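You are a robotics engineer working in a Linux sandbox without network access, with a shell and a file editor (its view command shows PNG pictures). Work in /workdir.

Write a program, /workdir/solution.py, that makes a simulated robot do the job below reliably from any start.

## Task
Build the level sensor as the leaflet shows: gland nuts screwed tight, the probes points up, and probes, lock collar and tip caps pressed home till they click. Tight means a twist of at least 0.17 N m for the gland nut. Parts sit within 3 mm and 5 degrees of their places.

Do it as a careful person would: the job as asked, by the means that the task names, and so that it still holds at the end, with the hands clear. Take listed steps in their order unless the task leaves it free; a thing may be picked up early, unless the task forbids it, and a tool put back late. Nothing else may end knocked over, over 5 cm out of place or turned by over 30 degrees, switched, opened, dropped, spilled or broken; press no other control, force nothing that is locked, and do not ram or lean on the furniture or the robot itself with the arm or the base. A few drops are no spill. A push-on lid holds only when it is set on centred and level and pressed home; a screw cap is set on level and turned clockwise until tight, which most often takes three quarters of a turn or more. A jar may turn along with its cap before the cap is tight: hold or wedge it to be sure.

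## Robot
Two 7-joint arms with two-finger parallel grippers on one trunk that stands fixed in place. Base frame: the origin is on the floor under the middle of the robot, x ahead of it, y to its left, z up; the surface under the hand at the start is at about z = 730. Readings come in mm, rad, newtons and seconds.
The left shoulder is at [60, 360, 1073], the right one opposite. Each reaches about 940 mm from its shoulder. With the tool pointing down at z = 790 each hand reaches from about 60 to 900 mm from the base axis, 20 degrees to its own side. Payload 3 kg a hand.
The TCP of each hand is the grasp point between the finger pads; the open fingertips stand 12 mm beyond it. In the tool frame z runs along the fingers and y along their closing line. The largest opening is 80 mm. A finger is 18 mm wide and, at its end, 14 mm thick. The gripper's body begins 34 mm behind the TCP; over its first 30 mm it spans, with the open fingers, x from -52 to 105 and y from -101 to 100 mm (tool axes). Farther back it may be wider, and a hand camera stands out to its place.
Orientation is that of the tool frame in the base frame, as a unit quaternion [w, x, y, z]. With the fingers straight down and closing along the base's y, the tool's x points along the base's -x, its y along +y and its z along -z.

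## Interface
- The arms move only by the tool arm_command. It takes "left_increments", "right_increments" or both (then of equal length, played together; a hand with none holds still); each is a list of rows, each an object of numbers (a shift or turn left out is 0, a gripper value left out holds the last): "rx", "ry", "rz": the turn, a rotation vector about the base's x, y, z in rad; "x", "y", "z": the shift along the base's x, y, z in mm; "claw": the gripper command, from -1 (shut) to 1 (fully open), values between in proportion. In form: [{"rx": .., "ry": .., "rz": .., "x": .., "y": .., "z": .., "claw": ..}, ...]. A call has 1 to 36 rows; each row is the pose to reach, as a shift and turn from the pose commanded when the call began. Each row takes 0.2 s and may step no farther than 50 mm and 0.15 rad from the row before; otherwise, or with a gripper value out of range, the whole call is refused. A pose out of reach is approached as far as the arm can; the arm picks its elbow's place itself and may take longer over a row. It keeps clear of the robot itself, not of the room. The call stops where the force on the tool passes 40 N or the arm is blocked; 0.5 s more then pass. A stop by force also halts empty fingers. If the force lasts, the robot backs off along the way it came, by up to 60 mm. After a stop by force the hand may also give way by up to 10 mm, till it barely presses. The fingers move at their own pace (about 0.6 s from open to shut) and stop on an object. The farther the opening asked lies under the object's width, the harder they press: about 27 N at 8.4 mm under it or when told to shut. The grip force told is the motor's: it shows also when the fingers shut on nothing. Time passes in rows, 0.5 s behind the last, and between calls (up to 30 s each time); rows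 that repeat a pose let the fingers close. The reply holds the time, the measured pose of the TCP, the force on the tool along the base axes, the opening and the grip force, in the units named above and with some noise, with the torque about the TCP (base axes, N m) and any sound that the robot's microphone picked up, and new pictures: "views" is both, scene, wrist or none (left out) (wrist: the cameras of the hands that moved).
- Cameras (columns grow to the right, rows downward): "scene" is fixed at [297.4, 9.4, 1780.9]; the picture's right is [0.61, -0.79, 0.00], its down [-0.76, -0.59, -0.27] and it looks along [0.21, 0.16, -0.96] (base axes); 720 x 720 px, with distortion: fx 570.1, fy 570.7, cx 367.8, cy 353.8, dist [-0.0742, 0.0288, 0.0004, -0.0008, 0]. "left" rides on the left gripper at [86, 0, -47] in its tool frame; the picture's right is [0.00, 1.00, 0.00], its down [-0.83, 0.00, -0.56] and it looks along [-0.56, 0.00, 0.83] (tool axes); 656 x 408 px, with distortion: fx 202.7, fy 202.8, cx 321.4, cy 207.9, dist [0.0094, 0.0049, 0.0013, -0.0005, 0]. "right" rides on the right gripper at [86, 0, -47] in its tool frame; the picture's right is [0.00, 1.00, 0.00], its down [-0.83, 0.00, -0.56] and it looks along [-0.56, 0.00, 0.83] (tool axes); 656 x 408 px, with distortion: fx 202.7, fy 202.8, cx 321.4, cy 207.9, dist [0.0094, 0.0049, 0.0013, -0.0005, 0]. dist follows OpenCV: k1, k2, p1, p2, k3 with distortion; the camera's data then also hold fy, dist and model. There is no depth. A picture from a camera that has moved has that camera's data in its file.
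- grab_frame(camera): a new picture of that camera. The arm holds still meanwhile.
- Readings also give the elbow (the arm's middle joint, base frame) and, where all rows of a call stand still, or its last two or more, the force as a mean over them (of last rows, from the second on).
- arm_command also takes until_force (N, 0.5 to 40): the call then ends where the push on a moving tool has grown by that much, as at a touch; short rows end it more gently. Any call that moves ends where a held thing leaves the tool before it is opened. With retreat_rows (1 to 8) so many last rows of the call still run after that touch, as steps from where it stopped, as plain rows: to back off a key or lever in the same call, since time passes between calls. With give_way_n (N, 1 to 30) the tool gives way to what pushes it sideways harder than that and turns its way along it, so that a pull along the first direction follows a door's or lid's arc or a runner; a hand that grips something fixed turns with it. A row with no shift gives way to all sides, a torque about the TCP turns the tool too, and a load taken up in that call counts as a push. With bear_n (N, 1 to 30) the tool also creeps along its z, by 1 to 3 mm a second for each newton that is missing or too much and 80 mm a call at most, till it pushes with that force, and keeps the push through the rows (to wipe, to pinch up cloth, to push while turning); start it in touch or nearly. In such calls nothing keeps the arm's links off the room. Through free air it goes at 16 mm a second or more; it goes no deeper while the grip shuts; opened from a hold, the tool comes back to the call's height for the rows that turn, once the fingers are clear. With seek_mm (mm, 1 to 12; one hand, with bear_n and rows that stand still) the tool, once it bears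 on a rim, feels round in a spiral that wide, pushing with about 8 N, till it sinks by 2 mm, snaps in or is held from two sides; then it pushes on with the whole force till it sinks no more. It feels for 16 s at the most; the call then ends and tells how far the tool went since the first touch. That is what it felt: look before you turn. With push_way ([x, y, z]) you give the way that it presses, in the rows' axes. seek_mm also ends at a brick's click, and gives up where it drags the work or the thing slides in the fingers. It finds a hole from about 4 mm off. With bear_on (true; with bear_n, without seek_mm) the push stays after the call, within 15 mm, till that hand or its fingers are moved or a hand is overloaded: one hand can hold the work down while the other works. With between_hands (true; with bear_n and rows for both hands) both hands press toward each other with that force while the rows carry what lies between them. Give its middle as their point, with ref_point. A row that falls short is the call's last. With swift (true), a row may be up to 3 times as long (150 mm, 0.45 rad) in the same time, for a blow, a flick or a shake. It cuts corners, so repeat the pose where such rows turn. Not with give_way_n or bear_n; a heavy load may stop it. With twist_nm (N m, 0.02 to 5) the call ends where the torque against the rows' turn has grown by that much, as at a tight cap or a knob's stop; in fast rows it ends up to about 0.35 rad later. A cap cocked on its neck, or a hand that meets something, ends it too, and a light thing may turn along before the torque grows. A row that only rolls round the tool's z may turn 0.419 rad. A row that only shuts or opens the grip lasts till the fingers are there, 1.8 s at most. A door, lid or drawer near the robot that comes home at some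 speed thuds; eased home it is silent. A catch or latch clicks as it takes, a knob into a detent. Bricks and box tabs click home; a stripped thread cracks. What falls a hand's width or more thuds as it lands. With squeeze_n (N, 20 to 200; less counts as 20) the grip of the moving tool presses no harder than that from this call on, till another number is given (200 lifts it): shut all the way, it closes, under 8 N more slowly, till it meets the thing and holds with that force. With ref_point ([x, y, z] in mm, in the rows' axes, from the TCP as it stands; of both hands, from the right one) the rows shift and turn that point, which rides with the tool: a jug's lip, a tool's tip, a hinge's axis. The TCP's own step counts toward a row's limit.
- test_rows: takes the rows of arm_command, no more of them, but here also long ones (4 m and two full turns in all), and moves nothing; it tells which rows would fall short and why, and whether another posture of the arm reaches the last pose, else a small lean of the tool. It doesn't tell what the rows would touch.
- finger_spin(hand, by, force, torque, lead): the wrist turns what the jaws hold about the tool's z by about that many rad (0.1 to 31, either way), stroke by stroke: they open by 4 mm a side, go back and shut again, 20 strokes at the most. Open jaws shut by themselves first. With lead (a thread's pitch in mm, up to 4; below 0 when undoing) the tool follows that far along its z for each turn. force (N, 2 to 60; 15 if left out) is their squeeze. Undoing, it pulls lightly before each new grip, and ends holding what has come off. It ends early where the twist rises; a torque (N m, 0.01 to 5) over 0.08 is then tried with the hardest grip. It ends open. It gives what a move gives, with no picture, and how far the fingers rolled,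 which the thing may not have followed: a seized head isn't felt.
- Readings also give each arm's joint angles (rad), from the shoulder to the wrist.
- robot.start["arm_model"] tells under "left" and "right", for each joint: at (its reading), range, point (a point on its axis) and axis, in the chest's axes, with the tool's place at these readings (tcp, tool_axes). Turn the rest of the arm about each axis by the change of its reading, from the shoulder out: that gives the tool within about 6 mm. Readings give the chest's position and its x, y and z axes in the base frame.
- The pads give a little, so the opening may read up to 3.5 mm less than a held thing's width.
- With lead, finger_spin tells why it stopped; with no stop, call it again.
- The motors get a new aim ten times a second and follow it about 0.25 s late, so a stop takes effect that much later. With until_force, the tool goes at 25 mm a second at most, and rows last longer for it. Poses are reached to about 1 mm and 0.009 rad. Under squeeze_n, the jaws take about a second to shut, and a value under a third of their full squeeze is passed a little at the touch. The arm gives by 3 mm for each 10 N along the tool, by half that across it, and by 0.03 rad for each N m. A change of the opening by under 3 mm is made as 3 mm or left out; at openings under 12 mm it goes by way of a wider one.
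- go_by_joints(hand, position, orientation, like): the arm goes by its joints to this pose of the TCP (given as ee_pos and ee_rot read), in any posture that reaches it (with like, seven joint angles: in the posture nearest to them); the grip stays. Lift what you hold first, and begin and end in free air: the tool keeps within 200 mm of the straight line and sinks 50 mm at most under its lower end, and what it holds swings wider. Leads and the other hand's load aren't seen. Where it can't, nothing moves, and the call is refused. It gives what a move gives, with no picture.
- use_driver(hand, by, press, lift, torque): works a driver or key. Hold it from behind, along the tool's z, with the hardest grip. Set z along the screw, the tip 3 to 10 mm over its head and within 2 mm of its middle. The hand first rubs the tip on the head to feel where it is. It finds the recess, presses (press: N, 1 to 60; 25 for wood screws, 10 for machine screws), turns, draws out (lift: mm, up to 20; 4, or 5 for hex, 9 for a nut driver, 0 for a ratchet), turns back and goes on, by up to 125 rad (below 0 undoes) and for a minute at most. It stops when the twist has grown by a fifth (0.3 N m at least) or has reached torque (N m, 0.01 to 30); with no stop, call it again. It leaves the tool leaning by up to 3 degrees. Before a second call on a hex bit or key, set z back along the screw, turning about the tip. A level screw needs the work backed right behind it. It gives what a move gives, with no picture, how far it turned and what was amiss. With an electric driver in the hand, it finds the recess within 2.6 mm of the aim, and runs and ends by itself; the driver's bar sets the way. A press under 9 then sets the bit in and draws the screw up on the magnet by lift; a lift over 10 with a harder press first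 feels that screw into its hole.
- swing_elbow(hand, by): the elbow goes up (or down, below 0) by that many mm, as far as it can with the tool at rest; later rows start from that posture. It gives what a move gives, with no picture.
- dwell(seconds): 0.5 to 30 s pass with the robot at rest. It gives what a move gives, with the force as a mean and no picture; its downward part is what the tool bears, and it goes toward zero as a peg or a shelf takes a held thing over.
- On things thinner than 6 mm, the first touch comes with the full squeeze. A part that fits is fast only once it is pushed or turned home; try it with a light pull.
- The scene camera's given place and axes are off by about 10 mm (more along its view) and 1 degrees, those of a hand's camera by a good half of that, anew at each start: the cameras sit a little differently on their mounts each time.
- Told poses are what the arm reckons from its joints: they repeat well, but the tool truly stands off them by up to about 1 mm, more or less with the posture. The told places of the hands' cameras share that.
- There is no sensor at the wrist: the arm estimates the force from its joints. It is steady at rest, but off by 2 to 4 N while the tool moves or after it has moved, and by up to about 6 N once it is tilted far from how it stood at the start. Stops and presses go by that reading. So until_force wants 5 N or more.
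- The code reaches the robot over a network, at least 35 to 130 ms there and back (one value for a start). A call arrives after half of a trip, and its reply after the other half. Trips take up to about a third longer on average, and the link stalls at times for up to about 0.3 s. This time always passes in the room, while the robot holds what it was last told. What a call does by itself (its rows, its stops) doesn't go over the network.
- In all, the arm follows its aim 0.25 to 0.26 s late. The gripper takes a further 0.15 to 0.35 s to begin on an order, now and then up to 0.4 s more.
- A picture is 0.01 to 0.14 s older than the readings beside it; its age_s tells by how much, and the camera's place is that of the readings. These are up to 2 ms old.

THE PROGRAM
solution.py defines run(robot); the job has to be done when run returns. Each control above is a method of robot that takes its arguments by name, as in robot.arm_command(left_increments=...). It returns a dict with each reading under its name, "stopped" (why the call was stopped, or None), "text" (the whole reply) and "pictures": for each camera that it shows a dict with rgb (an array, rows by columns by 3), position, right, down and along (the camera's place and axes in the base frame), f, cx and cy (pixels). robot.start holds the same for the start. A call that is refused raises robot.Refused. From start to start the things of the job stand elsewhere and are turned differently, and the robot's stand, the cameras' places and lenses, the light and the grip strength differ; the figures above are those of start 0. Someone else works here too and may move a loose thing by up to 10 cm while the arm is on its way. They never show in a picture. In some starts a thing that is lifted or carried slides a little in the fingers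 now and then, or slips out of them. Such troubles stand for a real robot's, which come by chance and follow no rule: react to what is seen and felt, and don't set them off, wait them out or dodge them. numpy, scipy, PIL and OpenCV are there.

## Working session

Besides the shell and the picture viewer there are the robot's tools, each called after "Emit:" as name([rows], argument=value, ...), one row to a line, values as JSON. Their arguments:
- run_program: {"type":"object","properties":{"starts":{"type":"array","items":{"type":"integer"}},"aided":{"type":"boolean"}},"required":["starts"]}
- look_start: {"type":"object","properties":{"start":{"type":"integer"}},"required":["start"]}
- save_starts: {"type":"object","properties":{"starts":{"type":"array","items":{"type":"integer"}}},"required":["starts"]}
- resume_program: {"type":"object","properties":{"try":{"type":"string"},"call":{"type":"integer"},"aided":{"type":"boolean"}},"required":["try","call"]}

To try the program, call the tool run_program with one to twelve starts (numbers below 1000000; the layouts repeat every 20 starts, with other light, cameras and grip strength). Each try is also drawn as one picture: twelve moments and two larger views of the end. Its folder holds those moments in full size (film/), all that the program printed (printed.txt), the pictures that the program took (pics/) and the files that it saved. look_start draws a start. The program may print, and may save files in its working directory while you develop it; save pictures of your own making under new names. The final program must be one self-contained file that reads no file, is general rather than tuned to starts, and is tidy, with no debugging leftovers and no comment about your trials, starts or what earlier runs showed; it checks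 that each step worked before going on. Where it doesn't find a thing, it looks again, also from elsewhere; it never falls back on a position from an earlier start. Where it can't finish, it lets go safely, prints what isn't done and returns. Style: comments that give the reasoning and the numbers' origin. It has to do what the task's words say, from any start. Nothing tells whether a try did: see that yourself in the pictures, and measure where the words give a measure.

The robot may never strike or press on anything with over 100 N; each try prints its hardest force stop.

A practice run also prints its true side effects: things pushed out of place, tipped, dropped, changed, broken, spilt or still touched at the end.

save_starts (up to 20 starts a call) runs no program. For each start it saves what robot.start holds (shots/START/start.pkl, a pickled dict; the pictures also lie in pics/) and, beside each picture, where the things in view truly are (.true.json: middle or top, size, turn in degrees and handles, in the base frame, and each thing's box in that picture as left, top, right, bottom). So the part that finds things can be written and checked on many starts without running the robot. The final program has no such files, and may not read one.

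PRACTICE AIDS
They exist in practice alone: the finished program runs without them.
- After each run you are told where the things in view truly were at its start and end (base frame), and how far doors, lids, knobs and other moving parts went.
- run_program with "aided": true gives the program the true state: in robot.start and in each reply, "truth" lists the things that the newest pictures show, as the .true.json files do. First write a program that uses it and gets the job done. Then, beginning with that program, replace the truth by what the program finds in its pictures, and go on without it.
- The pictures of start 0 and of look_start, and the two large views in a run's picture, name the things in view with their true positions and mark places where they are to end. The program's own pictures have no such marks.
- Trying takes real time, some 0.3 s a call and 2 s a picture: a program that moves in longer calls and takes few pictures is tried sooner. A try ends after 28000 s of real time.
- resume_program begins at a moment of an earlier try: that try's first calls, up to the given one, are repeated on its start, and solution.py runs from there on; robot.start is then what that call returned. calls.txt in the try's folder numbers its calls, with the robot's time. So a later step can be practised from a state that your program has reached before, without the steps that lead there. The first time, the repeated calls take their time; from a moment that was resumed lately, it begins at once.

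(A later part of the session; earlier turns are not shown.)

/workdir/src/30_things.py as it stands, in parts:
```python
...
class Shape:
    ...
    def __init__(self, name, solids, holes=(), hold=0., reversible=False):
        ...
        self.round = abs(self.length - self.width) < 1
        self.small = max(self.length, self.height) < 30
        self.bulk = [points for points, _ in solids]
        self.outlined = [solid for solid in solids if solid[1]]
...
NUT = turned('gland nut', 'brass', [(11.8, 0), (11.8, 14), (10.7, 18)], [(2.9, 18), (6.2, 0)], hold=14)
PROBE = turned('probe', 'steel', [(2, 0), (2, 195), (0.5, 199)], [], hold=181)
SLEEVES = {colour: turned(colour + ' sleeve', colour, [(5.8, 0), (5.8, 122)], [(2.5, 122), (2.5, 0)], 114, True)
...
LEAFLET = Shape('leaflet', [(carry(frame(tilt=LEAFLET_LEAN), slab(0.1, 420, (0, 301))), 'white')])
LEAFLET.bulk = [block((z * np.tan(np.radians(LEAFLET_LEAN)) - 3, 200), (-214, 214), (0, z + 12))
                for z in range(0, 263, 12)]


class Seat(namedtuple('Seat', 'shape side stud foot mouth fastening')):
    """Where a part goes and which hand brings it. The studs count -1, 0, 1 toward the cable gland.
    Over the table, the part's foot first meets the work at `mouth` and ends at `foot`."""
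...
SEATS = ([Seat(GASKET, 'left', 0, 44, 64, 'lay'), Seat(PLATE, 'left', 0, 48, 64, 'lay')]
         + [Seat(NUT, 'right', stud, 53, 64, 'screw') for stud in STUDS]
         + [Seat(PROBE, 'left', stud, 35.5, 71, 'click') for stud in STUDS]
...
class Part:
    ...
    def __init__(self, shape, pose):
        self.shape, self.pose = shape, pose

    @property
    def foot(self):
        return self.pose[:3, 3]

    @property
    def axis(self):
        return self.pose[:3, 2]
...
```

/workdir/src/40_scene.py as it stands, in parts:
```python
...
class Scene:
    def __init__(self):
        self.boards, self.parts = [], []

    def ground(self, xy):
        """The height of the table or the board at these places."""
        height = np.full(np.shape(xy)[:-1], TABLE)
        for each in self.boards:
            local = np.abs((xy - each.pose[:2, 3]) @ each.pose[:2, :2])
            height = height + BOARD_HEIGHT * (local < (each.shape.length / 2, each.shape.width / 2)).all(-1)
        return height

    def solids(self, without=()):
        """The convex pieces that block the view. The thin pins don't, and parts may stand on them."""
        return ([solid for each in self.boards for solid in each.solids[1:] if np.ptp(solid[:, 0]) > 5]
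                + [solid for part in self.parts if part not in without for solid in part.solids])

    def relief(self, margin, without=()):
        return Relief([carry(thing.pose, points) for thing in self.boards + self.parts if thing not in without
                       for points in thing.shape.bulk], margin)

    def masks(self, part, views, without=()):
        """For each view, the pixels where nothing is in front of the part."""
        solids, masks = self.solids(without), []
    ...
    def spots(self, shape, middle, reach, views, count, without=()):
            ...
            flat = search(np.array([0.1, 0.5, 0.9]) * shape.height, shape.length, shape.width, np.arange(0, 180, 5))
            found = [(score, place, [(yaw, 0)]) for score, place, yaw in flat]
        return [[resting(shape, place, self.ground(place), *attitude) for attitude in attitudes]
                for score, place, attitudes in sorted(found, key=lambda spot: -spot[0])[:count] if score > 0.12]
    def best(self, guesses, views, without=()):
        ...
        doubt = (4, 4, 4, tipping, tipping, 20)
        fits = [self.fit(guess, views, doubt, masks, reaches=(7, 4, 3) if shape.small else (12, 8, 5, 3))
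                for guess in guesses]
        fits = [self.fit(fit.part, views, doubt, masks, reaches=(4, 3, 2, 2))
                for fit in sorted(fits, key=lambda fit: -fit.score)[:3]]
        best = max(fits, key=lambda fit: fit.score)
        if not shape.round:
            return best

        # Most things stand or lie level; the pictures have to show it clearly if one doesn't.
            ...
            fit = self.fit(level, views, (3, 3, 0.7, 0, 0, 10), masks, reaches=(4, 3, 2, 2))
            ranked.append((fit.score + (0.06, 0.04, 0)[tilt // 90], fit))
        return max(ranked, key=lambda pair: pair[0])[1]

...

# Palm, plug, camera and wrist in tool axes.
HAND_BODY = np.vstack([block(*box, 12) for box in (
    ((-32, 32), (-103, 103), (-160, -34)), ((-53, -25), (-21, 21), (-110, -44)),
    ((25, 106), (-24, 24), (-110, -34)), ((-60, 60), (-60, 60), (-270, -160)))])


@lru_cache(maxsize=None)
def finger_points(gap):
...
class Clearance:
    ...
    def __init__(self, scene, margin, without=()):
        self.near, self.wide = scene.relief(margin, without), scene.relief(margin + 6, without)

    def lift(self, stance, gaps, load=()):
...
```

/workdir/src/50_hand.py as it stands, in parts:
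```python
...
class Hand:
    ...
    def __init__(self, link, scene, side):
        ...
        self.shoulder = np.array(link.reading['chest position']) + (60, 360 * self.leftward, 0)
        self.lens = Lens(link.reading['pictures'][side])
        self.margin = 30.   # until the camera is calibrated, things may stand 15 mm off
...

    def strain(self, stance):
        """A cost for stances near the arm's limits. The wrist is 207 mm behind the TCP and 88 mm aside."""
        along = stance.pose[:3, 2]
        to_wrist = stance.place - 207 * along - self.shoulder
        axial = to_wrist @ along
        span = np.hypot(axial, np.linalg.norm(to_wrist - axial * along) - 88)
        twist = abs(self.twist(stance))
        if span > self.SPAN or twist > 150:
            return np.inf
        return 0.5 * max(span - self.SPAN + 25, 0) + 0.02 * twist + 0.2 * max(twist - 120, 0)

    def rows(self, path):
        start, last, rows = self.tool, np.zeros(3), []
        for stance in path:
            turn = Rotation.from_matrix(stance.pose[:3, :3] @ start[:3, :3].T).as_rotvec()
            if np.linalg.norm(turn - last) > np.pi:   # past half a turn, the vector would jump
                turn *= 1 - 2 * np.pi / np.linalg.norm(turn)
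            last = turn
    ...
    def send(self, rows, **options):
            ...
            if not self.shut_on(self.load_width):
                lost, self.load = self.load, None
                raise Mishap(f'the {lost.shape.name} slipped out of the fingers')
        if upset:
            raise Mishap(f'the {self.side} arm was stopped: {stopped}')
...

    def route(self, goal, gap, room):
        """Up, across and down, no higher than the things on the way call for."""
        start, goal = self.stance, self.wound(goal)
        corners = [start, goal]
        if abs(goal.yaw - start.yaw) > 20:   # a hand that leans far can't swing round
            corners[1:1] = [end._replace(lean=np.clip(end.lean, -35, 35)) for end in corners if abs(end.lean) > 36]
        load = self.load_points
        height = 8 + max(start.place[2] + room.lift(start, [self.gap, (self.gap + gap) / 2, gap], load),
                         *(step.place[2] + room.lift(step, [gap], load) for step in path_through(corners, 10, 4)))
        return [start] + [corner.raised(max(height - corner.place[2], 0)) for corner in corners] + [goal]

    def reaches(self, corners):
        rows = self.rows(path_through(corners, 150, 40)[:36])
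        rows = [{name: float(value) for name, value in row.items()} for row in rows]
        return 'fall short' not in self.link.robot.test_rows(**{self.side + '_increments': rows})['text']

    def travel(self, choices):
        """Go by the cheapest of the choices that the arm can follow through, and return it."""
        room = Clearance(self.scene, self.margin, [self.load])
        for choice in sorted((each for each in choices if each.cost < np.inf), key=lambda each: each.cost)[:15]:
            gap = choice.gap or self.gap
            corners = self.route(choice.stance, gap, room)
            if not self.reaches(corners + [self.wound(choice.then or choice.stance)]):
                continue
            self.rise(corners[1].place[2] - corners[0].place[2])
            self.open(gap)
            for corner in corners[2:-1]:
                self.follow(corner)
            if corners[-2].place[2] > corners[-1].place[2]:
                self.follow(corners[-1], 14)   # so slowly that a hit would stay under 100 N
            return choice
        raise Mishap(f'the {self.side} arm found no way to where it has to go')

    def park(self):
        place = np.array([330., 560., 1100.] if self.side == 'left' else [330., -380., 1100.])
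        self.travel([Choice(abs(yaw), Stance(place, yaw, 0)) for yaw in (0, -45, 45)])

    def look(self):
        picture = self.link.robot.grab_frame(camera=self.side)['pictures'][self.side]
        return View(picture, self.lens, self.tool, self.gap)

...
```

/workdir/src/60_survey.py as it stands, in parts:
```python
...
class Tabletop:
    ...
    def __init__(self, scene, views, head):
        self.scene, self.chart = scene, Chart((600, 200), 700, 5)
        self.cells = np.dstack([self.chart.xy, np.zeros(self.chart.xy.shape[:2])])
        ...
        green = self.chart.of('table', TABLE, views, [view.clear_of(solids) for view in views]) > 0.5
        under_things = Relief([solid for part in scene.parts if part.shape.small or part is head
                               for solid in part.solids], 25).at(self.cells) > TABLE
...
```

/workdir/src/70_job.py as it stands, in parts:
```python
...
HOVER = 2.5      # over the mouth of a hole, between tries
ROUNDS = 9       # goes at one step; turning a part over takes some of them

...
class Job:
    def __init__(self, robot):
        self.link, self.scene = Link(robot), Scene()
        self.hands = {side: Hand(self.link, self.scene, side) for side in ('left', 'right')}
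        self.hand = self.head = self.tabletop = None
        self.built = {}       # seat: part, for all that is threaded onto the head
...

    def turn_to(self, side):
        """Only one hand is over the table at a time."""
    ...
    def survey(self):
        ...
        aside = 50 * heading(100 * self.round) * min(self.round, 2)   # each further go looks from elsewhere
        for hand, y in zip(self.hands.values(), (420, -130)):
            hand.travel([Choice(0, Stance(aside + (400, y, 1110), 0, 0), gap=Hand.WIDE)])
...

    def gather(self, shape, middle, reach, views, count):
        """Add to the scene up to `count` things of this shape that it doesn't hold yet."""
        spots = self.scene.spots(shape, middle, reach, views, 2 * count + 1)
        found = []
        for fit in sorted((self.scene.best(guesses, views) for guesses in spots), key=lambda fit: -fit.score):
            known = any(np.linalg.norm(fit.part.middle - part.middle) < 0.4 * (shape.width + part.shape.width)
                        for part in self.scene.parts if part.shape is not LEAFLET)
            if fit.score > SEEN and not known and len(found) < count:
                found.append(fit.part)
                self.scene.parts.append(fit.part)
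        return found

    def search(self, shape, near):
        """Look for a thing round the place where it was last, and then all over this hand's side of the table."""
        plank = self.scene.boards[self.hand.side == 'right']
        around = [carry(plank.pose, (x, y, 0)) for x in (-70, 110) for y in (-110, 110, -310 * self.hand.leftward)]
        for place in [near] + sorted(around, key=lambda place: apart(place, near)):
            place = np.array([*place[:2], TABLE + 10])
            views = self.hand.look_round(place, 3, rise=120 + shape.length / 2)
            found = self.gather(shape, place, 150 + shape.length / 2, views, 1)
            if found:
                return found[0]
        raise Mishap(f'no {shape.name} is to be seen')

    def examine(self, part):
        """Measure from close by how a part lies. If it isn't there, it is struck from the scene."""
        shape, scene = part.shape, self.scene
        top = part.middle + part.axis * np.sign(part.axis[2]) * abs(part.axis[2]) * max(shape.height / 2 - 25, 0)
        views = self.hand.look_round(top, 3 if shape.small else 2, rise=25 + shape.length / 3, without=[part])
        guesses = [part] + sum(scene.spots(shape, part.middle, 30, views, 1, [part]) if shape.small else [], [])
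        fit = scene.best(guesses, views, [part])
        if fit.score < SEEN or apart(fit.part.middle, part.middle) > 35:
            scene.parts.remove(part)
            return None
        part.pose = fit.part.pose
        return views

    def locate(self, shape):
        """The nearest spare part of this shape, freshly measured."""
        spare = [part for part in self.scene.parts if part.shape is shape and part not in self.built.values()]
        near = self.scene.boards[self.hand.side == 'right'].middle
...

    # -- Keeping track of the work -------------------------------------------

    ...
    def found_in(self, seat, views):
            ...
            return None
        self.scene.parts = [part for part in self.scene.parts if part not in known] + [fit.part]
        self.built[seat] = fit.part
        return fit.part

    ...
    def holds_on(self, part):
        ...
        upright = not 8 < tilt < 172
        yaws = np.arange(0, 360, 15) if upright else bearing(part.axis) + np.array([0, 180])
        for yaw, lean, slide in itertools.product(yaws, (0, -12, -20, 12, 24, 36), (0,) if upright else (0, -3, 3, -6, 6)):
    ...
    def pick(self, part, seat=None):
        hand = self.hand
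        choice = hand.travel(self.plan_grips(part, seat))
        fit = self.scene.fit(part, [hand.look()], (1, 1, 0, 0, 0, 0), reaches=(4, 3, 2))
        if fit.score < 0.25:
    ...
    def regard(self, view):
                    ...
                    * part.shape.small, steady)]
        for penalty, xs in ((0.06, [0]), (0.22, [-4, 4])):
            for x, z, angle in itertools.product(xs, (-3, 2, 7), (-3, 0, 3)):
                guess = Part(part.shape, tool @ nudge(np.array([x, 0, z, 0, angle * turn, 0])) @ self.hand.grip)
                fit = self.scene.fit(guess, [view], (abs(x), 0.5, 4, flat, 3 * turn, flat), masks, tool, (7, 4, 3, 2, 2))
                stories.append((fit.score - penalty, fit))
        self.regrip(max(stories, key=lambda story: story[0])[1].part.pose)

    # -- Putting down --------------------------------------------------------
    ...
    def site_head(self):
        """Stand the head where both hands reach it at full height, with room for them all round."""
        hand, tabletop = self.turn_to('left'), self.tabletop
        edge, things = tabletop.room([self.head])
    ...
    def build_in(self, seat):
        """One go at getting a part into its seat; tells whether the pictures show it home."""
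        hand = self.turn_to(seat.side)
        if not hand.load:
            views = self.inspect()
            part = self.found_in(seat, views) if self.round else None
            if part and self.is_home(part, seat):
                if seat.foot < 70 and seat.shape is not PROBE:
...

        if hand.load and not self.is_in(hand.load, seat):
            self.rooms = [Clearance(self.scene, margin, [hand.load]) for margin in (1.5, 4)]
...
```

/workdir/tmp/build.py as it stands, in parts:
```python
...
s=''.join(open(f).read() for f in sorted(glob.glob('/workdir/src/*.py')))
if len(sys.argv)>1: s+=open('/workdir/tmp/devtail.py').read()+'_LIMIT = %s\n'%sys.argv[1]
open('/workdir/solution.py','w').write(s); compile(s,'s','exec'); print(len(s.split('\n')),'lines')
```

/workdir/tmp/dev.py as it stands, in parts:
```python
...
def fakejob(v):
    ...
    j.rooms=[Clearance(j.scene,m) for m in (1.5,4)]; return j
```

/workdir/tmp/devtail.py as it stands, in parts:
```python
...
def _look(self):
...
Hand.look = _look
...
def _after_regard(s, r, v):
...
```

View /workdir/tmp/a.png

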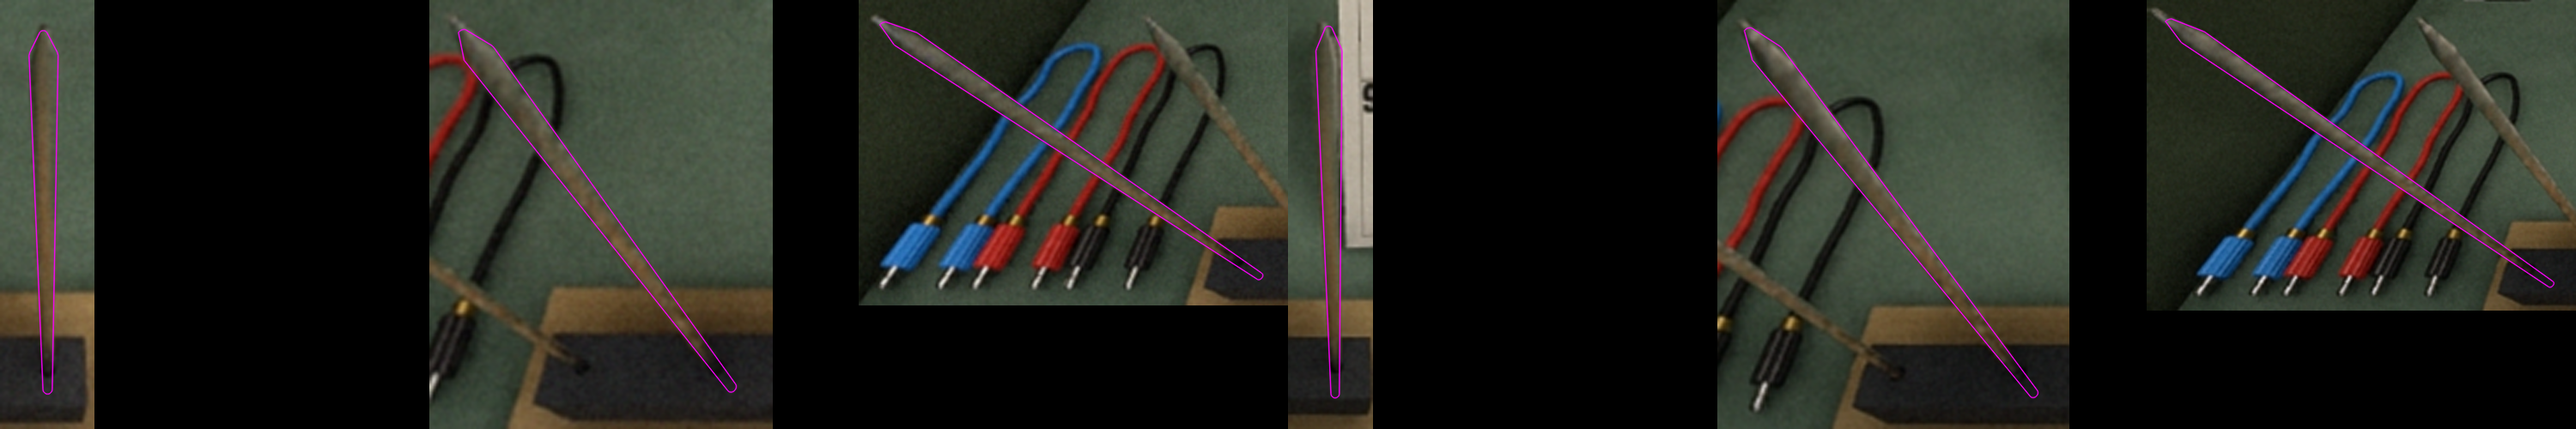

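```bash
cd /workdir; cat > tmp/t12.py <<'EOF'
exec(open('tmp/dev.py').read())
ims=[]
P2=turned('probe','steel',[(2,0),(2,191.5),(0.45,199)],[],hold=181)
for run,ns in (('013_start21',(60,61)),('013_start22',(60,61)),('013_start24',(9,10))):
    vs=[lv(run,n) for n in ns]; sc=vs[0].scene
    if ns[0]<20:
        l=lv(run,12); sc=l.scene
        for v in vs: v.lens=l.lens; v.balance()
    for p in [q for q in sc.parts if q.shape is PROBE][:2]:
        p.shape=PROBE; PROBE.outlined=P2.outlined
        f=sc.fit(p,vs,(0.5,0.5,0,1.5,1.5,0),pivot=frame(p.foot+30*UP),reaches=(7,4,3,2,2))
        f2=sc.fit(f.part,vs,(0.5,0.5,2,1.5,1.5,0),pivot=frame(p.foot+30*UP),reaches=(3,2,2))
        print(run,'%.2f %.2f'%(f.score,f2.score),f2.part.foot-p.foot,'%.1f'%tilt_of(f2.part.pose))
        for v in vs:
            tip=v.project(carry(f.part.pose,lathe([(2,178),(2,203)])))
            lo=np.maximum(tip.min(0)-6,0).astype(int);hi=np.minimum(tip.max(0)+6,[655,407]).astype(int)
            ims.append(ov(v,[f.part],350,box=(*lo,*hi)))
sheet(ims,6)
EOF
python tmp/t12.py
```

```text
013_start21 0.78 0.78 [-0.05 -0.8   0.4 ] 0.2
013_start21 0.67 0.66 [ 0.35 -1.04 -0.36] 0.3
013_start22 0.40 0.42 [ 0.04  0.95 -0.45] 0.9
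013_start22 0.66 0.67 [ 0.11 -0.1   0.46] 0.8
013_start24 0.70 0.74 [0.62 0.39 0.69] 0.6
013_start24 0.62 0.71 [ 0.7  -0.15  1.06] 0.5
```

View /workdir/tmp/a.png

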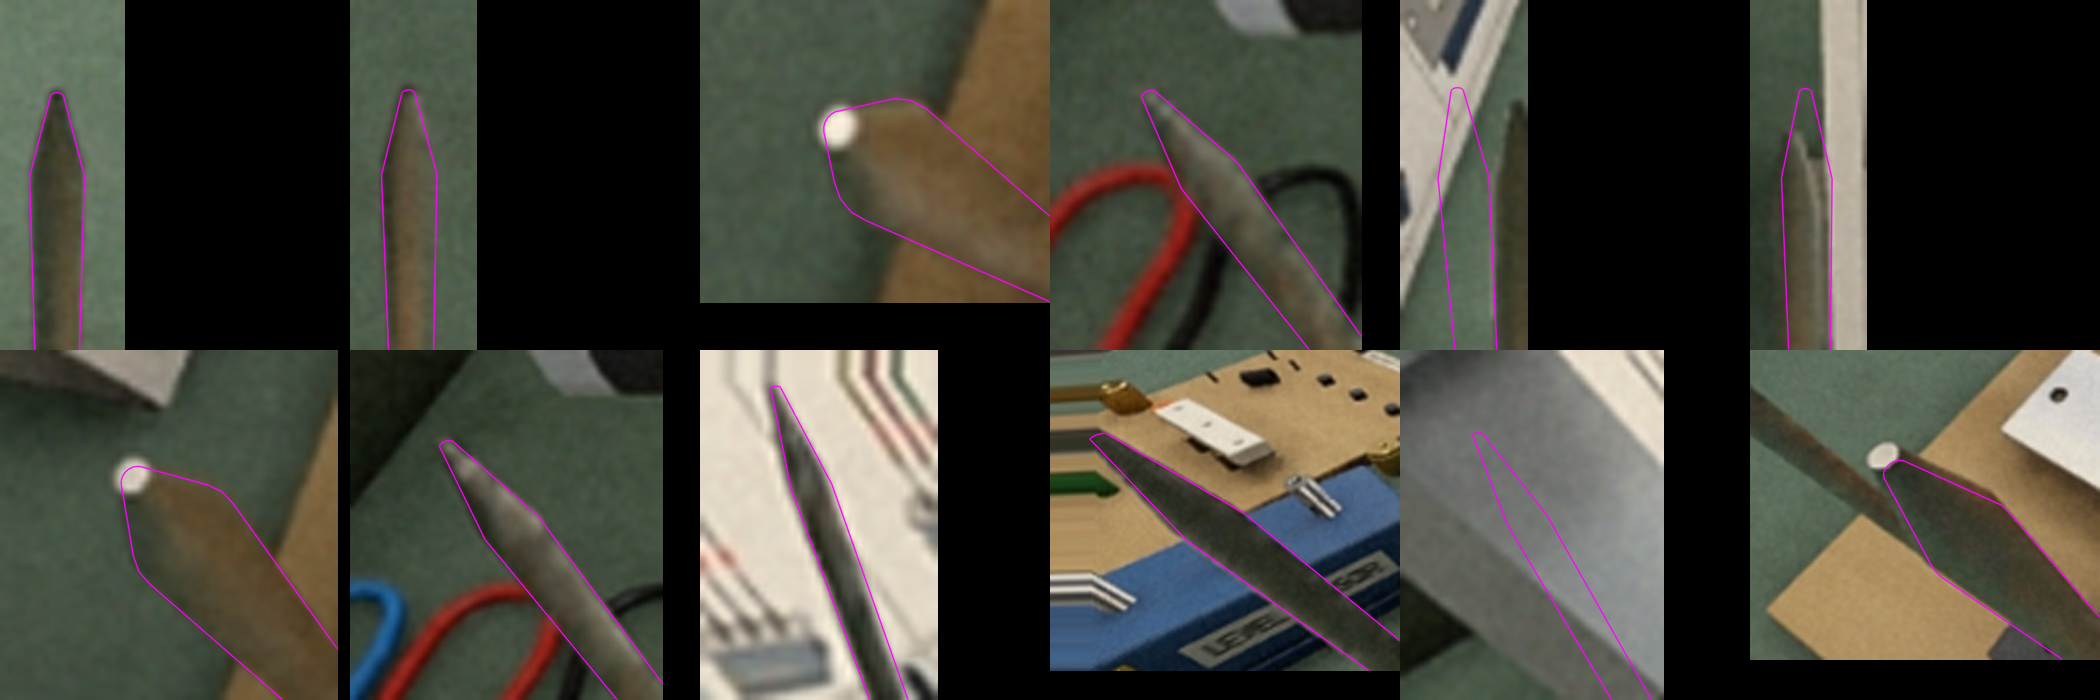

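```bash
cd /workdir; cp -r src tmp/src_v1; python - <<'EOF'
def sub(p,old,new,n=1):
    s=open(p).read(); assert s.count(old)>=1,(p,old); open(p,'w').write(s.replace(old,new) if n==0 else s.replace(old,new,n))
def between(p,a,b,new):
    s=open(p).read(); i=s.index(a); j=s.index(b,i); open(p,'w').write(s[:i]+new+s[j:])

T='src/30_things.py'
sub(T,"[(2, 0), (2, 195), (0.5, 199)]","[(2, 0), (2, 191.5), (0.45, 199)]")
sub(T,"        self.small = max(self.length, self.height) < 30\n","        self.size = max(self.length, self.height)\n        self.small = self.size < 30\n")
sub(T,"""(0, z + 12))
                for z in range(0, 263, 12)]""","""(0, z + 4))
                for z in range(0, 263, 4)]""")
sub(T,"'shape side stud foot mouth fastening'","'shape stud foot mouth fastening'")
sub(T,"Where a part goes and which hand brings it.","Where a part goes.")
s=open(T).read().replace("'left', ","").replace("'right', ",""); open(T,'w').write(s)
sub(T,"        self.shape, self.pose = shape, pose\n","        self.shape, self.pose = shape, pose\n        self.tries = 0   # at picking it up\n")
sub(T,"""    @property
    def solids(self):""","""    @property
    def stands_tall(self):
        return self.shape.round and not self.shape.small and abs(self.axis[2]) > 0.95

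    @property
    def solids(self):""")

S='src/40_scene.py'
sub(S,"""        self.boards, self.parts = [], []

""","""        self.boards, self.parts = [], []
        self.astray = []   # parts that were dropped, or weren't seen where they had been
        self.table = np.array([[-2e3, -2e3], [2e3, 2e3]])   # its near right and far left corner

    def lose(self, part):
        self.parts.remove(part)
        self.astray.append(part)

    def within_room(self, points):
        \"\"\"Walls stand behind and left of the table, and a rack right of its far half.\"\"\"
        (near, right), far_left = self.table
        return not ((points[:, :2] > far_left - 10).any() or ((points[:, 0] > near + 380) & (points[:, 1] < right)).any())

""")
between(S,"    def relief(self","    def masks(",'''    def relief(self, margin, without=()):
        unseen = [part for part in self.astray if part.stands_tall]   # they may well be there all the same
        return Relief([carry(thing.pose, points) for thing in self.boards + self.parts + unseen
                       if thing not in without for points in thing.shape.bulk], margin)

''')
sub(S,"""            found = [(score, place, [(yaw, 0)]) for score, place, yaw in flat]
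""","""            found = [(score, place, [(yaw, 0)]) for score, place, yaw in flat]
""")
sub(S,"""        fits = [self.fit(guess, views, doubt, masks, reaches=(7, 4, 3) if shape.small else (12, 8, 5, 3))
                for guess in guesses]
""","""        if shape is PROBE and guesses[0].stands_tall:   # it leans in its holder, and is easily taken for a line near it
            guesses = [Part(shape, guess.pose @ nudge(np.array([0, 0, 0, *lean, 0])))
                       for guess in guesses for lean in itertools.product((0, -1, 1), repeat=2)]
        fits = [self.fit(guess, views, doubt, masks, reaches=(7, 4, 3) if shape.width < 30 else (12, 8, 5, 3))
                for guess in guesses]
""")
sub(S,"        if not shape.round:\n            return best\n","        if not shape.round or best.part.stands_tall:\n            return best\n")
sub(S,"""            ranked.append((fit.score + (0.06, 0.04, 0)[tilt // 90], fit))
""","""            if abs(fit.part.middle[2] - level.middle[2]) < 2.5:
                fit.part.pose[2, 3] = level.pose[2, 3]
            ranked.append((fit.score + (0.06, 0.04, 0)[tilt // 90], fit))
""")
sub(S,"        self.near, self.wide = scene.relief(margin, without), scene.relief(margin + 6, without)\n",
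      "        self.near, self.wide = scene.relief(margin, without), scene.relief(2 * margin + 1, without)\n")
sub(S,"        self.near, self.wide = scene.relief(margin, without), scene.relief(2 * margin + 1, without)\n",
      "        self.near, self.wide = (scene.relief(each, without) for each in (margin, margin + min(margin + 1, 6)))\n")

H='src/50_hand.py'
sub(H,"""        self.lens = Lens(""","""        self.rest = np.array([330., 90 + 470 * self.leftward, 1100.])   # out of the other hand's way
        self.easy_joints = list(link.reading[side + '_joint angles'])
        self.lens = Lens(""")
between(H,"    def strain(self","    def rows(",'''    def strain(self, stance):
        """A cost for stances near the limits of the arm or the room. The wrist is 207 mm
        behind the TCP and 88 mm aside; upper arm and forearm are 327 and 393 mm long."""
        pose = stance.pose
        along = pose[:3, 2]
        wrist = stance.place - 207 * along - self.shoulder
        aside = wrist - (wrist @ along) * along
        wrist -= 88 * aside / np.linalg.norm(aside)
        span, twist = np.linalg.norm(wrist), abs(self.twist(stance))
        if not 200 < span < self.SPAN or twist > 150 or not self.scene.within_room(carry(pose, HAND_CORNERS)):
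            return np.inf
        # With the elbow up, the wrist bends only one way from straight: down and toward the robot.
        dip = np.degrees(np.arccos(wrist[2] / span) + np.arccos((span ** 2 + 393 ** 2 - 327 ** 2) / (786 * span)))
        bend = along @ frame(yaw=bearing(wrist), tilt=dip + 12)[:3, 0]
        return 0.5 * max(span - self.SPAN + 25, 0) + 0.02 * twist + 0.2 * max(twist - 120, 0) + 100 * max(0.1 - bend, 0)

''')
sub(H,"""                lost, self.load = self.load, None
""","""                lost, self.load = self.load, None
                self.scene.lose(lost)
""")
between(H,"    def route(self","    def look(self",'''    def route(self, goal, gap, room):
        """Up, across and down, no higher than the things on the way call for."""
        start, goal = self.stance, self.wound(goal)
        inner = [start, goal]
        if abs(goal.yaw - start.yaw) > 20:   # a hand that leans far can't swing round, nor one near a wall
            inner = [end._replace(lean=np.clip(end.lean, -35, 35)) if abs(end.lean) > 36 else end for end in inner]
            if not all(self.scene.within_room(carry(step.pose, HAND_CORNERS)) for step in path_through(inner, 30, 10)):
                inner = [end._replace(place=np.r_[np.clip(end.place[:2], *self.scene.table + ((0, 220), (-220, -220))),
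                                                  end.place[2]]) for end in inner]
        corners = [start] + [end for end in inner if end is not start and end is not goal] + [goal]
        load = self.load_points
        height = 8 + max(start.place[2] + room.lift(start, [self.gap, (self.gap + gap) / 2, gap], load),
                         *(step.place[2] + room.lift(step, [gap], load) for step in path_through(corners, 10, 4)))
        return [start] + [corner.raised(max(height - corner.place[2], 0)) for corner in corners] + [goal]

    def reaches(self, corners):
        rows = self.rows(path_through(corners, 150, 40)[:36])
        rows = [{name: float(value) for name, value in row.items()} for row in rows]
        return 'fall short' not in self.link.robot.test_rows(**{self.side + '_increments': rows})['text']

    def travel(self, choices, untangled=False):
        """Go by the cheapest of the choices that the arm can follow through, and return it."""
        room = Clearance(self.scene, self.margin, [self.load])
        choices = sorted((each for each in choices if each.cost < np.inf), key=lambda each: each.cost)
        for choice in choices[:15]:
            gap = choice.gap or self.gap
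            corners = self.route(choice.stance, gap, room)
            if not self.reaches(corners + [self.wound(choice.then or choice.stance)]):
                continue
            self.rise(corners[1].place[2] - corners[0].place[2])
            self.open(gap)
            for corner in corners[2:-1]:
                self.follow(corner)
            if corners[-2].place[2] > corners[-1].place[2]:
                self.follow(corners[-1], 14)   # so slowly that a hit would stay under 100 N
            return choice
        if choices and not untangled:
            self.untangle()
            return self.travel(choices, untangled=True)
        raise Mishap(f'the {self.side} arm found no way to where it has to go')

    def untangle(self):
        """Get back to a posture like the first. The move may sag by 50 mm, and the leaflet is 265 mm high."""
        height = TABLE + 340 + (self.load.shape.size if self.load else 0) / 2
        self.rise(height - self.stance.place[2])
        if self.stance.place[2] > height - 20:
            self.link.call('go_by_joints', hand=self.side, position=[*map(float, self.rest[:2]), float(height + 30)],
                           orientation=[0, 0, 1, 0], like=self.easy_joints)

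    def park(self):
        if apart(self.stance.place, self.rest) > 20:
            self.travel([Choice(abs(yaw), Stance(self.rest, yaw, 0)) for yaw in (0, -45, 45)])

''')
between(S,"# Palm, plug","@lru_cache",'''# Palm, plug, camera and wrist in tool axes.
HAND_BOXES = (((-32, 32), (-103, 103), (-160, -34)), ((-53, -25), (-21, 21), (-110, -44)),
              ((25, 106), (-24, 24), (-110, -34)), ((-60, 60), (-60, 60), (-270, -160)))
HAND_BODY, HAND_CORNERS = (np.vstack([block(*box, step) for box in HAND_BOXES]) for step in (12, 300))


''')

V='src/60_survey.py'
sub(V,"""        under_things = Relief(""","""        self.corners = np.percentile(self.chart.xy[cv2.erode(np.uint8(green), np.ones((5, 5))) > 0], (0.3, 99.7), 0)
        under_things = Relief(""")
EOF
cat > tmp/t12.py <<'EOF'
exec(open('tmp/dev.py').read())
for s in (0,21,22,24,27,28,34,37):
    run='013_start%d'%s
    vs=[lv(run,n) for n in range(1,11)]; l=lv(run,11); r=next(v for v in (lv(run,n) for n in range(11,60)) if v.d['side']=='right')
    for v in vs:
        v.lens=(l if v.d['side']=='left' else r).lens; v.balance()
    sc=l.scene; t=Tabletop(sc,vs,named(l,'head')[0])
    print(s,t.corners.ravel(),(t.corners-sc.boards[1].foot[:2]).ravel(), sc.boards[1].foot, '%.0f'%bearing(sc.boards[1].pose[:,0]))
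EOF
python tmp/t12.py
```

```text
0 [ 365. -285. 1130.  900.] [-189.84 -279.86  575.16  905.14] [554.84  -5.14 730.  ] 0
21 [ 420. -280. 1185.  900.] [-185.59 -275.77  579.41  904.23] [605.59  -4.23 730.  ] 0
22 [ 365. -335. 1135.  875.] [-190.86 -279.95  579.14  930.05] [555.86 -55.05 730.  ] -1Traceback (most recent call last):
  File "/workdir/tmp/t12.py", line 7, in <module>
    sc=l.scene; t=Tabletop(sc,vs,named(l,'head')[0])
                                 ~~~~~~~~~~~~~~~^^^
IndexError: list index out of range
```

```bash
cd /workdir; cat > tmp/ed.py <<'EOF'
def sub(p,old,new,n=1):
    s=open(p).read(); assert s.count(old)>=1,(p,old); open(p,'w').write(s.replace(old,new) if n==0 else s.replace(old,new,n))
def between(p,a,b,new):
    s=open(p).read(); i=s.index(a); j=s.index(b,i); open(p,'w').write(s[:i]+new+s[j:])
G,I,T,S,H,V,J=['/workdir/src/%s.py'%n for n in ('10_geometry','20_sight','30_things','40_scene','50_hand','60_survey','70_job')]
D='/workdir/tmp/devtail.py'
EOF
python - <<'EOF'
exec(open('/workdir/tmp/ed.py').read())
sub(V,"Chart((600, 200), 700, 5)","Chart((600, 250), 800, 5)")
sub(V,"""        self.corners = np.percentile(self.chart.xy[cv2.erode(np.uint8(green), np.ones((5, 5))) > 0], (0.3, 99.7), 0)
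""","""        inner = self.chart.xy[cv2.erode(np.uint8(green), np.ones((5, 5))) > 0]   # 10 mm in, and free of specks
        self.corners = np.percentile(inner, (0.3, 99.7), 0) + ((-10,), (10,))
""")
between(J,"    def turn_to(self","    def gather(",'''    def turn_to(self, hand):
        """Only one hand is over the table at a time."""
        if hand is not self.hand:
            self.hand, self.fresh = hand, None
        (self.right if hand is self.left else self.left).park()
        return hand

    def hand_for(self, place):
        """The nearer hand; the right one takes a wider share, as the boards stand left of the middle."""
        return self.right if apart(place, self.right.shoulder) < apart(place, self.left.shoulder) + 90 else self.left

    # -- Finding things ------------------------------------------------------

    def overlook(self):
        """A picture from each hand, high over its half of the table. Each further go looks from elsewhere."""
        aside, views = 50 * heading(100 * self.round) * min(self.round, 1), []
        for hand, y in ((self.left, 420), (self.right, -130)):
            hand.travel([Choice(0, Stance(aside + (400, y, 1110), 0, 0), gap=Hand.WIDE)])
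            views.append(hand.look())
        return views

    def survey(self):
        scene = self.scene
        scene.boards, scene.parts = [], []
        overviews = self.overlook()
        for view in overviews:
            balance_white(view)
        scene.boards = find_boards(overviews)
        scene.parts = [find_leaflet(scene, overviews)]

        views = overviews[:]
        for hand, plank, slots in zip((self.right, self.left), scene.boards[::-1], (SLEEVE_SLOTS, ROD_SLOTS)):
            self.turn_to(hand)
            scene.parts += [Part(shape, plank.pose @ frame(place, 90)) for shape, *place in slots]
            close = hand.look_round(plank.middle, 4, rise=175 + 15 * self.round, without=scene.parts + [plank])
            scene.move_board(plank, calibrate(plank, close))
            hand.margin = 12.
            views += close
            if hand is self.right:
                for shape, count in ((NUT, 3), (COLLAR, 1), (CAP, 3)):
                    self.gather(shape, plank.middle, 240, close, count)
        scene.parts[0] = find_leaflet(scene, overviews)
        between = (scene.boards[0].middle + scene.boards[1].middle) / 2
        self.head = (self.gather(HEAD, between, 400, views, 1) or [self.search(HEAD, between)])[0]
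        self.head.pose = frame((*self.head.foot[:2], TABLE), bearing(self.head.pose[:, 0]))
        self.tabletop = Tabletop(scene, views, self.head)
        scene.table = self.tabletop.corners
        return True

''')
between(J,"    def gather(","    # -- Keeping track",'''    def gather(self, shape, middle, reach, views, count):
        """Add to the scene up to `count` things of this shape that it doesn't hold yet."""
        scene, found = self.scene, []
        spots = scene.spots(shape, middle, reach, views, 2 * count + 1)
        spots += [[Part(shape, part.pose)] for part in scene.astray if part.shape is shape and part.stands_tall]
        for fit in sorted((scene.best(guesses, views) for guesses in spots), key=lambda fit: -fit.score):
            known = any(np.linalg.norm(fit.part.middle - part.middle) < 0.4 * (shape.width + part.shape.width)
                        for part in scene.parts if part.shape is not LEAFLET)
            if fit.score > SEEN and not known and len(found) < count:
                found.append(fit.part)
                scene.parts.append(fit.part)
        return found

    def search(self, shape, near):
        """Look for a thing round the place where it was last, and then all over the table."""
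        scene, overviews = self.scene, self.overlook()
        for plank, rough in zip(scene.boards, find_boards(overviews)):   # the boards are loose, too
            fit = scene.fit(rough, overviews, (8, 8, 0, 0, 0, 3), [view.clear_of() for view in overviews], reaches=(8, 4, 2, 2))
            if fit.score > SEEN and np.abs(fit.part.solids[0] - plank.solids[0]).max() > 5:
                scene.move_board(plank, fit.part.pose)

        (front, right), (_, left) = np.clip(scene.table, (300, -450), (1200, 1000))
        grid = itertools.product((front + 120, front + 360), spread(right + 130, left - 130, 250))
        for place in [near[:2]] + sorted(grid, key=lambda place: apart(place, near)):
            place = np.array([*place, TABLE + 10])
            try:
                views = self.turn_to(self.hand_for(place)).look_round(place, 3, rise=140 + shape.size / 2)
            except Mishap:
                continue
            for part in self.gather(shape, place, 160 + shape.size / 2, views, 1):
                if shape is HEAD or self.examine(part):
                    scene.astray = [other for other in scene.astray if other.shape is not shape]
                    return part
                scene.parts.remove(part)
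        raise Mishap(f'no {shape.name} is to be seen')

    def examine(self, part):
        """Measure from close by how a part lies; tells whether it is there."""
        shape, scene = part.shape, self.scene
        top = part.middle + UP * part.stands_tall * (shape.height / 2 - 40)
        extent = np.ptp(part.solids[0][:, :2], axis=0).max()
        views = self.turn_to(self.hand_for(part.middle)).look_round(
            top, 3 if shape.round else 2, rise=25 + 30 * part.stands_tall + extent / 3, without=[part])
        guesses = [part] + sum(scene.spots(shape, part.middle, 30, views, 1, [part]) if shape.small else [], [])
        fit = scene.best(guesses, views, [part])
        there = fit.score > SEEN and apart(fit.part.middle, part.middle) < 35
        if there:
            part.pose = fit.part.pose
        return there

    def spare(self, shape):
        """The part of this shape to take next: the nearest to the work of those that have given the least trouble."""
        return min((part for part in self.scene.parts if part.shape is shape and part not in self.built.values()),
                   key=lambda part: (part.tries, apart(part.middle, self.head.foot)), default=None)

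    def locate(self, shape):
        """A spare part, freshly measured. One that has gone astray comes first, as it may lie in the way."""
        astray = [part for part in self.scene.astray if part.shape is shape]
        part = self.spare(shape)
        if astray or not part:
            return self.search(shape, astray[0].middle if astray else self.head.foot)
        if self.examine(part):
            return part
        self.scene.lose(part)
        return self.locate(shape)

''')
sub(S,"""    def within_room(""",'''    def move_board(self, plank, pose):
        """Put a board in another place, along with what stands on it."""
        change = pose @ inverse(plank.pose)
        for part in self.parts + self.astray:
            if (np.abs(carry(inverse(plank.pose), part.middle)[:2]) < (130, 125)).all():
                part.pose = change @ part.pose
        plank.pose = pose

    def within_room(''')
sub(J,"""        self.hands = {side: Hand(self.link, self.scene, side) for side in ('left', 'right')}
""","""        self.hands = self.left, self.right = [Hand(self.link, self.scene, side) for side in ('left', 'right')]
""")
sub(J,"self.hands.values()","self.hands",0)
sub(J,"self.turn_to('left')","self.turn_to(self.left)")
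sub(J,"ROUNDS = 9 ","ROUNDS = 10")
between(J,"        hand = self.turn_to(seat.side)","        if hand.load and not self.is_in",'''        if not self.hand.load:
            spare = self.spare(seat.shape)
            self.turn_to(self.hand_for(spare.middle) if spare and not self.round else self.hand)
            part = self.found_in(seat, self.inspect())
            if part and self.is_home(part, seat):
                if seat.foot < 70 and seat.shape is not PROBE:
                    part.pose = self.head.pose @ frame((seat.stud * PITCH, 0, seat.foot))
                return True
            if not (part and seat.fastening == 'screw'):
                part = part or self.locate(seat.shape)
                self.inspect()   # anew, if it is the other hand's turn now
                self.rooms = [Clearance(self.scene, margin, [part]) for margin in (1.5, 4)]
                self.pick(part, seat)

        hand = self.hand
''')
sub(J,"""            part = self.found_in(seat, self.inspect())
""","""            views = self.inspect()
            part = self.found_in(seat, views) if self.round else None
""")
sub(J,"""        self.scene.parts = [part for part in self.scene.parts if part not in known] + [fit.part]
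""","""        self.scene.parts = [part for part in self.scene.parts if part not in known] + [fit.part]
        self.scene.astray = [part for part in self.scene.astray if part.shape is not seat.shape]
""")
sub(J,"""        hand = self.hand
        choice = hand.travel(self.plan_grips(part, seat))
""","""        hand, part.tries = self.hand, part.tries + 1
        choice = hand.travel(self.plan_grips(part, seat))
""")
sub(J,"np.arange(0, 360, 15) if upright","np.arange(0, 360, 10) if upright")
# regard
between(J,"        for penalty, xs in ((0.06","        self.regrip(max(",'''        for penalty, xs in ((0.06, [0]), (0.22, [-4, 4])):
            turns = turn * (len(xs) > 1 or not part.shape.small)   # a small part's lean hardly shows
            for x, z, angle in itertools.product(xs, (-3, 2, 7), {-3 * turns, 0, 3 * turns}):
                guess = Part(part.shape, tool @ nudge(np.array([x, 0, z, 0, angle, 0])) @ self.hand.grip)
                fit = self.scene.fit(guess, [view], (abs(x), 0.5, 4, flat, 3 * turns, flat), masks, tool, (7, 4, 3, 2, 2))
                stories.append((fit.score - penalty, fit))
''')
sub(D,"""'regard steady %.2f z %.2f free %.2f' % (f[0].score, max(x.score for x in f[1:10]), max(x.score for x in f[10:]))""".replace("'regard","'  regard"),"""'  regard steady %.2f z %.2f free %.2f' % (f[0].score, max(x.score for x in f[1:-18]), max(x.score for x in f[-18:]))""")
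sub(D,"s.hands.values()","s.hands")
sub(D,"s.stance; _log('  look v%03d' % _ST['pic'], self.side, s.place, '%.0f %.0f' % (s.yaw, s.lean))".replace("s.stance;","self.stance;"),"self.stance; _log('  look v%03d' % _ST['pic'], self.side, s.place, '%.0f %.0f' % (s.yaw, s.lean), 'q', np.array(self.link.reading[self.side + '_joint angles']))")
sub(D,"_wrap(Hand, 'release'","_wrap(Hand, 'untangle', None, lambda s: _log('  UNTANGLE', s.side))\n_wrap(Hand, 'release'")
sub('/workdir/tmp/dev.py',"j.hand=j.hands[v.d['side']]","j.hand=j.hands[v.d['side']=='right']")
EOF
sed -n '/def build_in/,/def offer/p' src/70_job.py; sed -n '/def regard/,/Putting down/p' src/70_job.py; python -c "
import pickle; d=pickle.load(open('/workdir/shots/0/start.pkl','rb')); print(list(d))"; cat tmp/kin.py | grep -n go_by
```

```text
    def build_in(self, seat):
        """One go at getting a part into its seat; tells whether the pictures show it home."""
        if not self.hand.load:
            spare = self.spare(seat.shape)
            self.turn_to(self.hand_for(spare.middle) if spare and not self.round else self.hand)
            views = self.inspect()
            part = self.found_in(seat, views) if self.round else None
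            if part and self.is_home(part, seat):
                if seat.foot < 70 and seat.shape is not PROBE:
                    part.pose = self.head.pose @ frame((seat.stud * PITCH, 0, seat.foot))
                return True
            if not (part and seat.fastening == 'screw'):
                part = part or self.locate(seat.shape)
                self.inspect()   # anew, if it is the other hand's turn now
                self.rooms = [Clearance(self.scene, margin, [part]) for margin in (1.5, 4)]
                self.pick(part, seat)

        hand = self.hand
        if hand.load and not self.is_in(hand.load, seat):
            self.rooms = [Clearance(self.scene, margin, [hand.load]) for margin in (1.5, 4)]
            choices = self.plan_puts(seat, hand.grip)
            if not choices:
                self.set_down()
                return False
            self.fresh = None
            self.offer(seat, choices)
        self.fresh = None
        if hand.load:
            self.built[seat] = hand.load
        {'lay': self.lay, 'screw': self.screw, 'click': self.click}[seat.fastening](seat)
        return False

    def offer(self, seat, choices):
    def regard(self, view):
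        """Measure how the load sits in the fingers. One picture tells its distance poorly, so the
        least telling story wins: it is as it was taken, it slid along the fingers, or it went any way."""
        part, tool, masks = self.hand.load, self.hand.tool, [view.clear_of()]
        flat = 0 if part.shape.round else 1
        turn = min(200 / max(part.shape.height, part.shape.length), 3)
        steady = self.scene.fit(part, [view], (0.7, 0.5, 0, flat, turn * (not part.shape.small), flat),
                                masks, tool, (3, 2, 2))
        stories = [(steady.score - 0.05 * np.sum((inverse(tool) @ steady.part.pose - self.hand.grip)[0, 3] ** 2)
                    * part.shape.small, steady)]
        for penalty, xs in ((0.06, [0]), (0.22, [-4, 4])):
            turns = turn * (len(xs) > 1 or not part.shape.small)   # a small part's lean hardly shows
            for x, z, angle in itertools.product(xs, (-3, 2, 7), {-3 * turns, 0, 3 * turns}):
                guess = Part(part.shape, tool @ nudge(np.array([x, 0, z, 0, angle, 0])) @ self.hand.grip)
                fit = self.scene.fit(guess, [view], (abs(x), 0.5, 4, flat, 3 * turns, flat), masks, tool, (7, 4, 3, 2, 2))
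                stories.append((fit.score - penalty, fit))
        self.regrip(max(stories, key=lambda story: story[0])[1].part.pose)

    # -- Putting down --------------------------------------------------------
['stopped', 'text', 'time_s', 'left_ee_pos', 'left_ee_rot', 'left_ft_force', 'left_torque', 'left_finger_gap', 'left_gripper_force', 'left_joint angles', 'left_elbow', 'right_ee_pos', 'right_ee_rot', 'right_ft_force', 'right_torque', 'right_finger_gap', 'right_gripper_force', 'right_joint angles', 'right_elbow', 'chest position', 'chest axes', 'pictures', 'arm_model']
35:        job.link.call('go_by_joints', hand='right', position=goal.place.tolist(), orientation=[q[3], *q[:3]], like=[0, -0.3, 0, 2.5, 0, 0.9, 0]); show(h, 'joints'); print(job.link.reading['time_s'])
```

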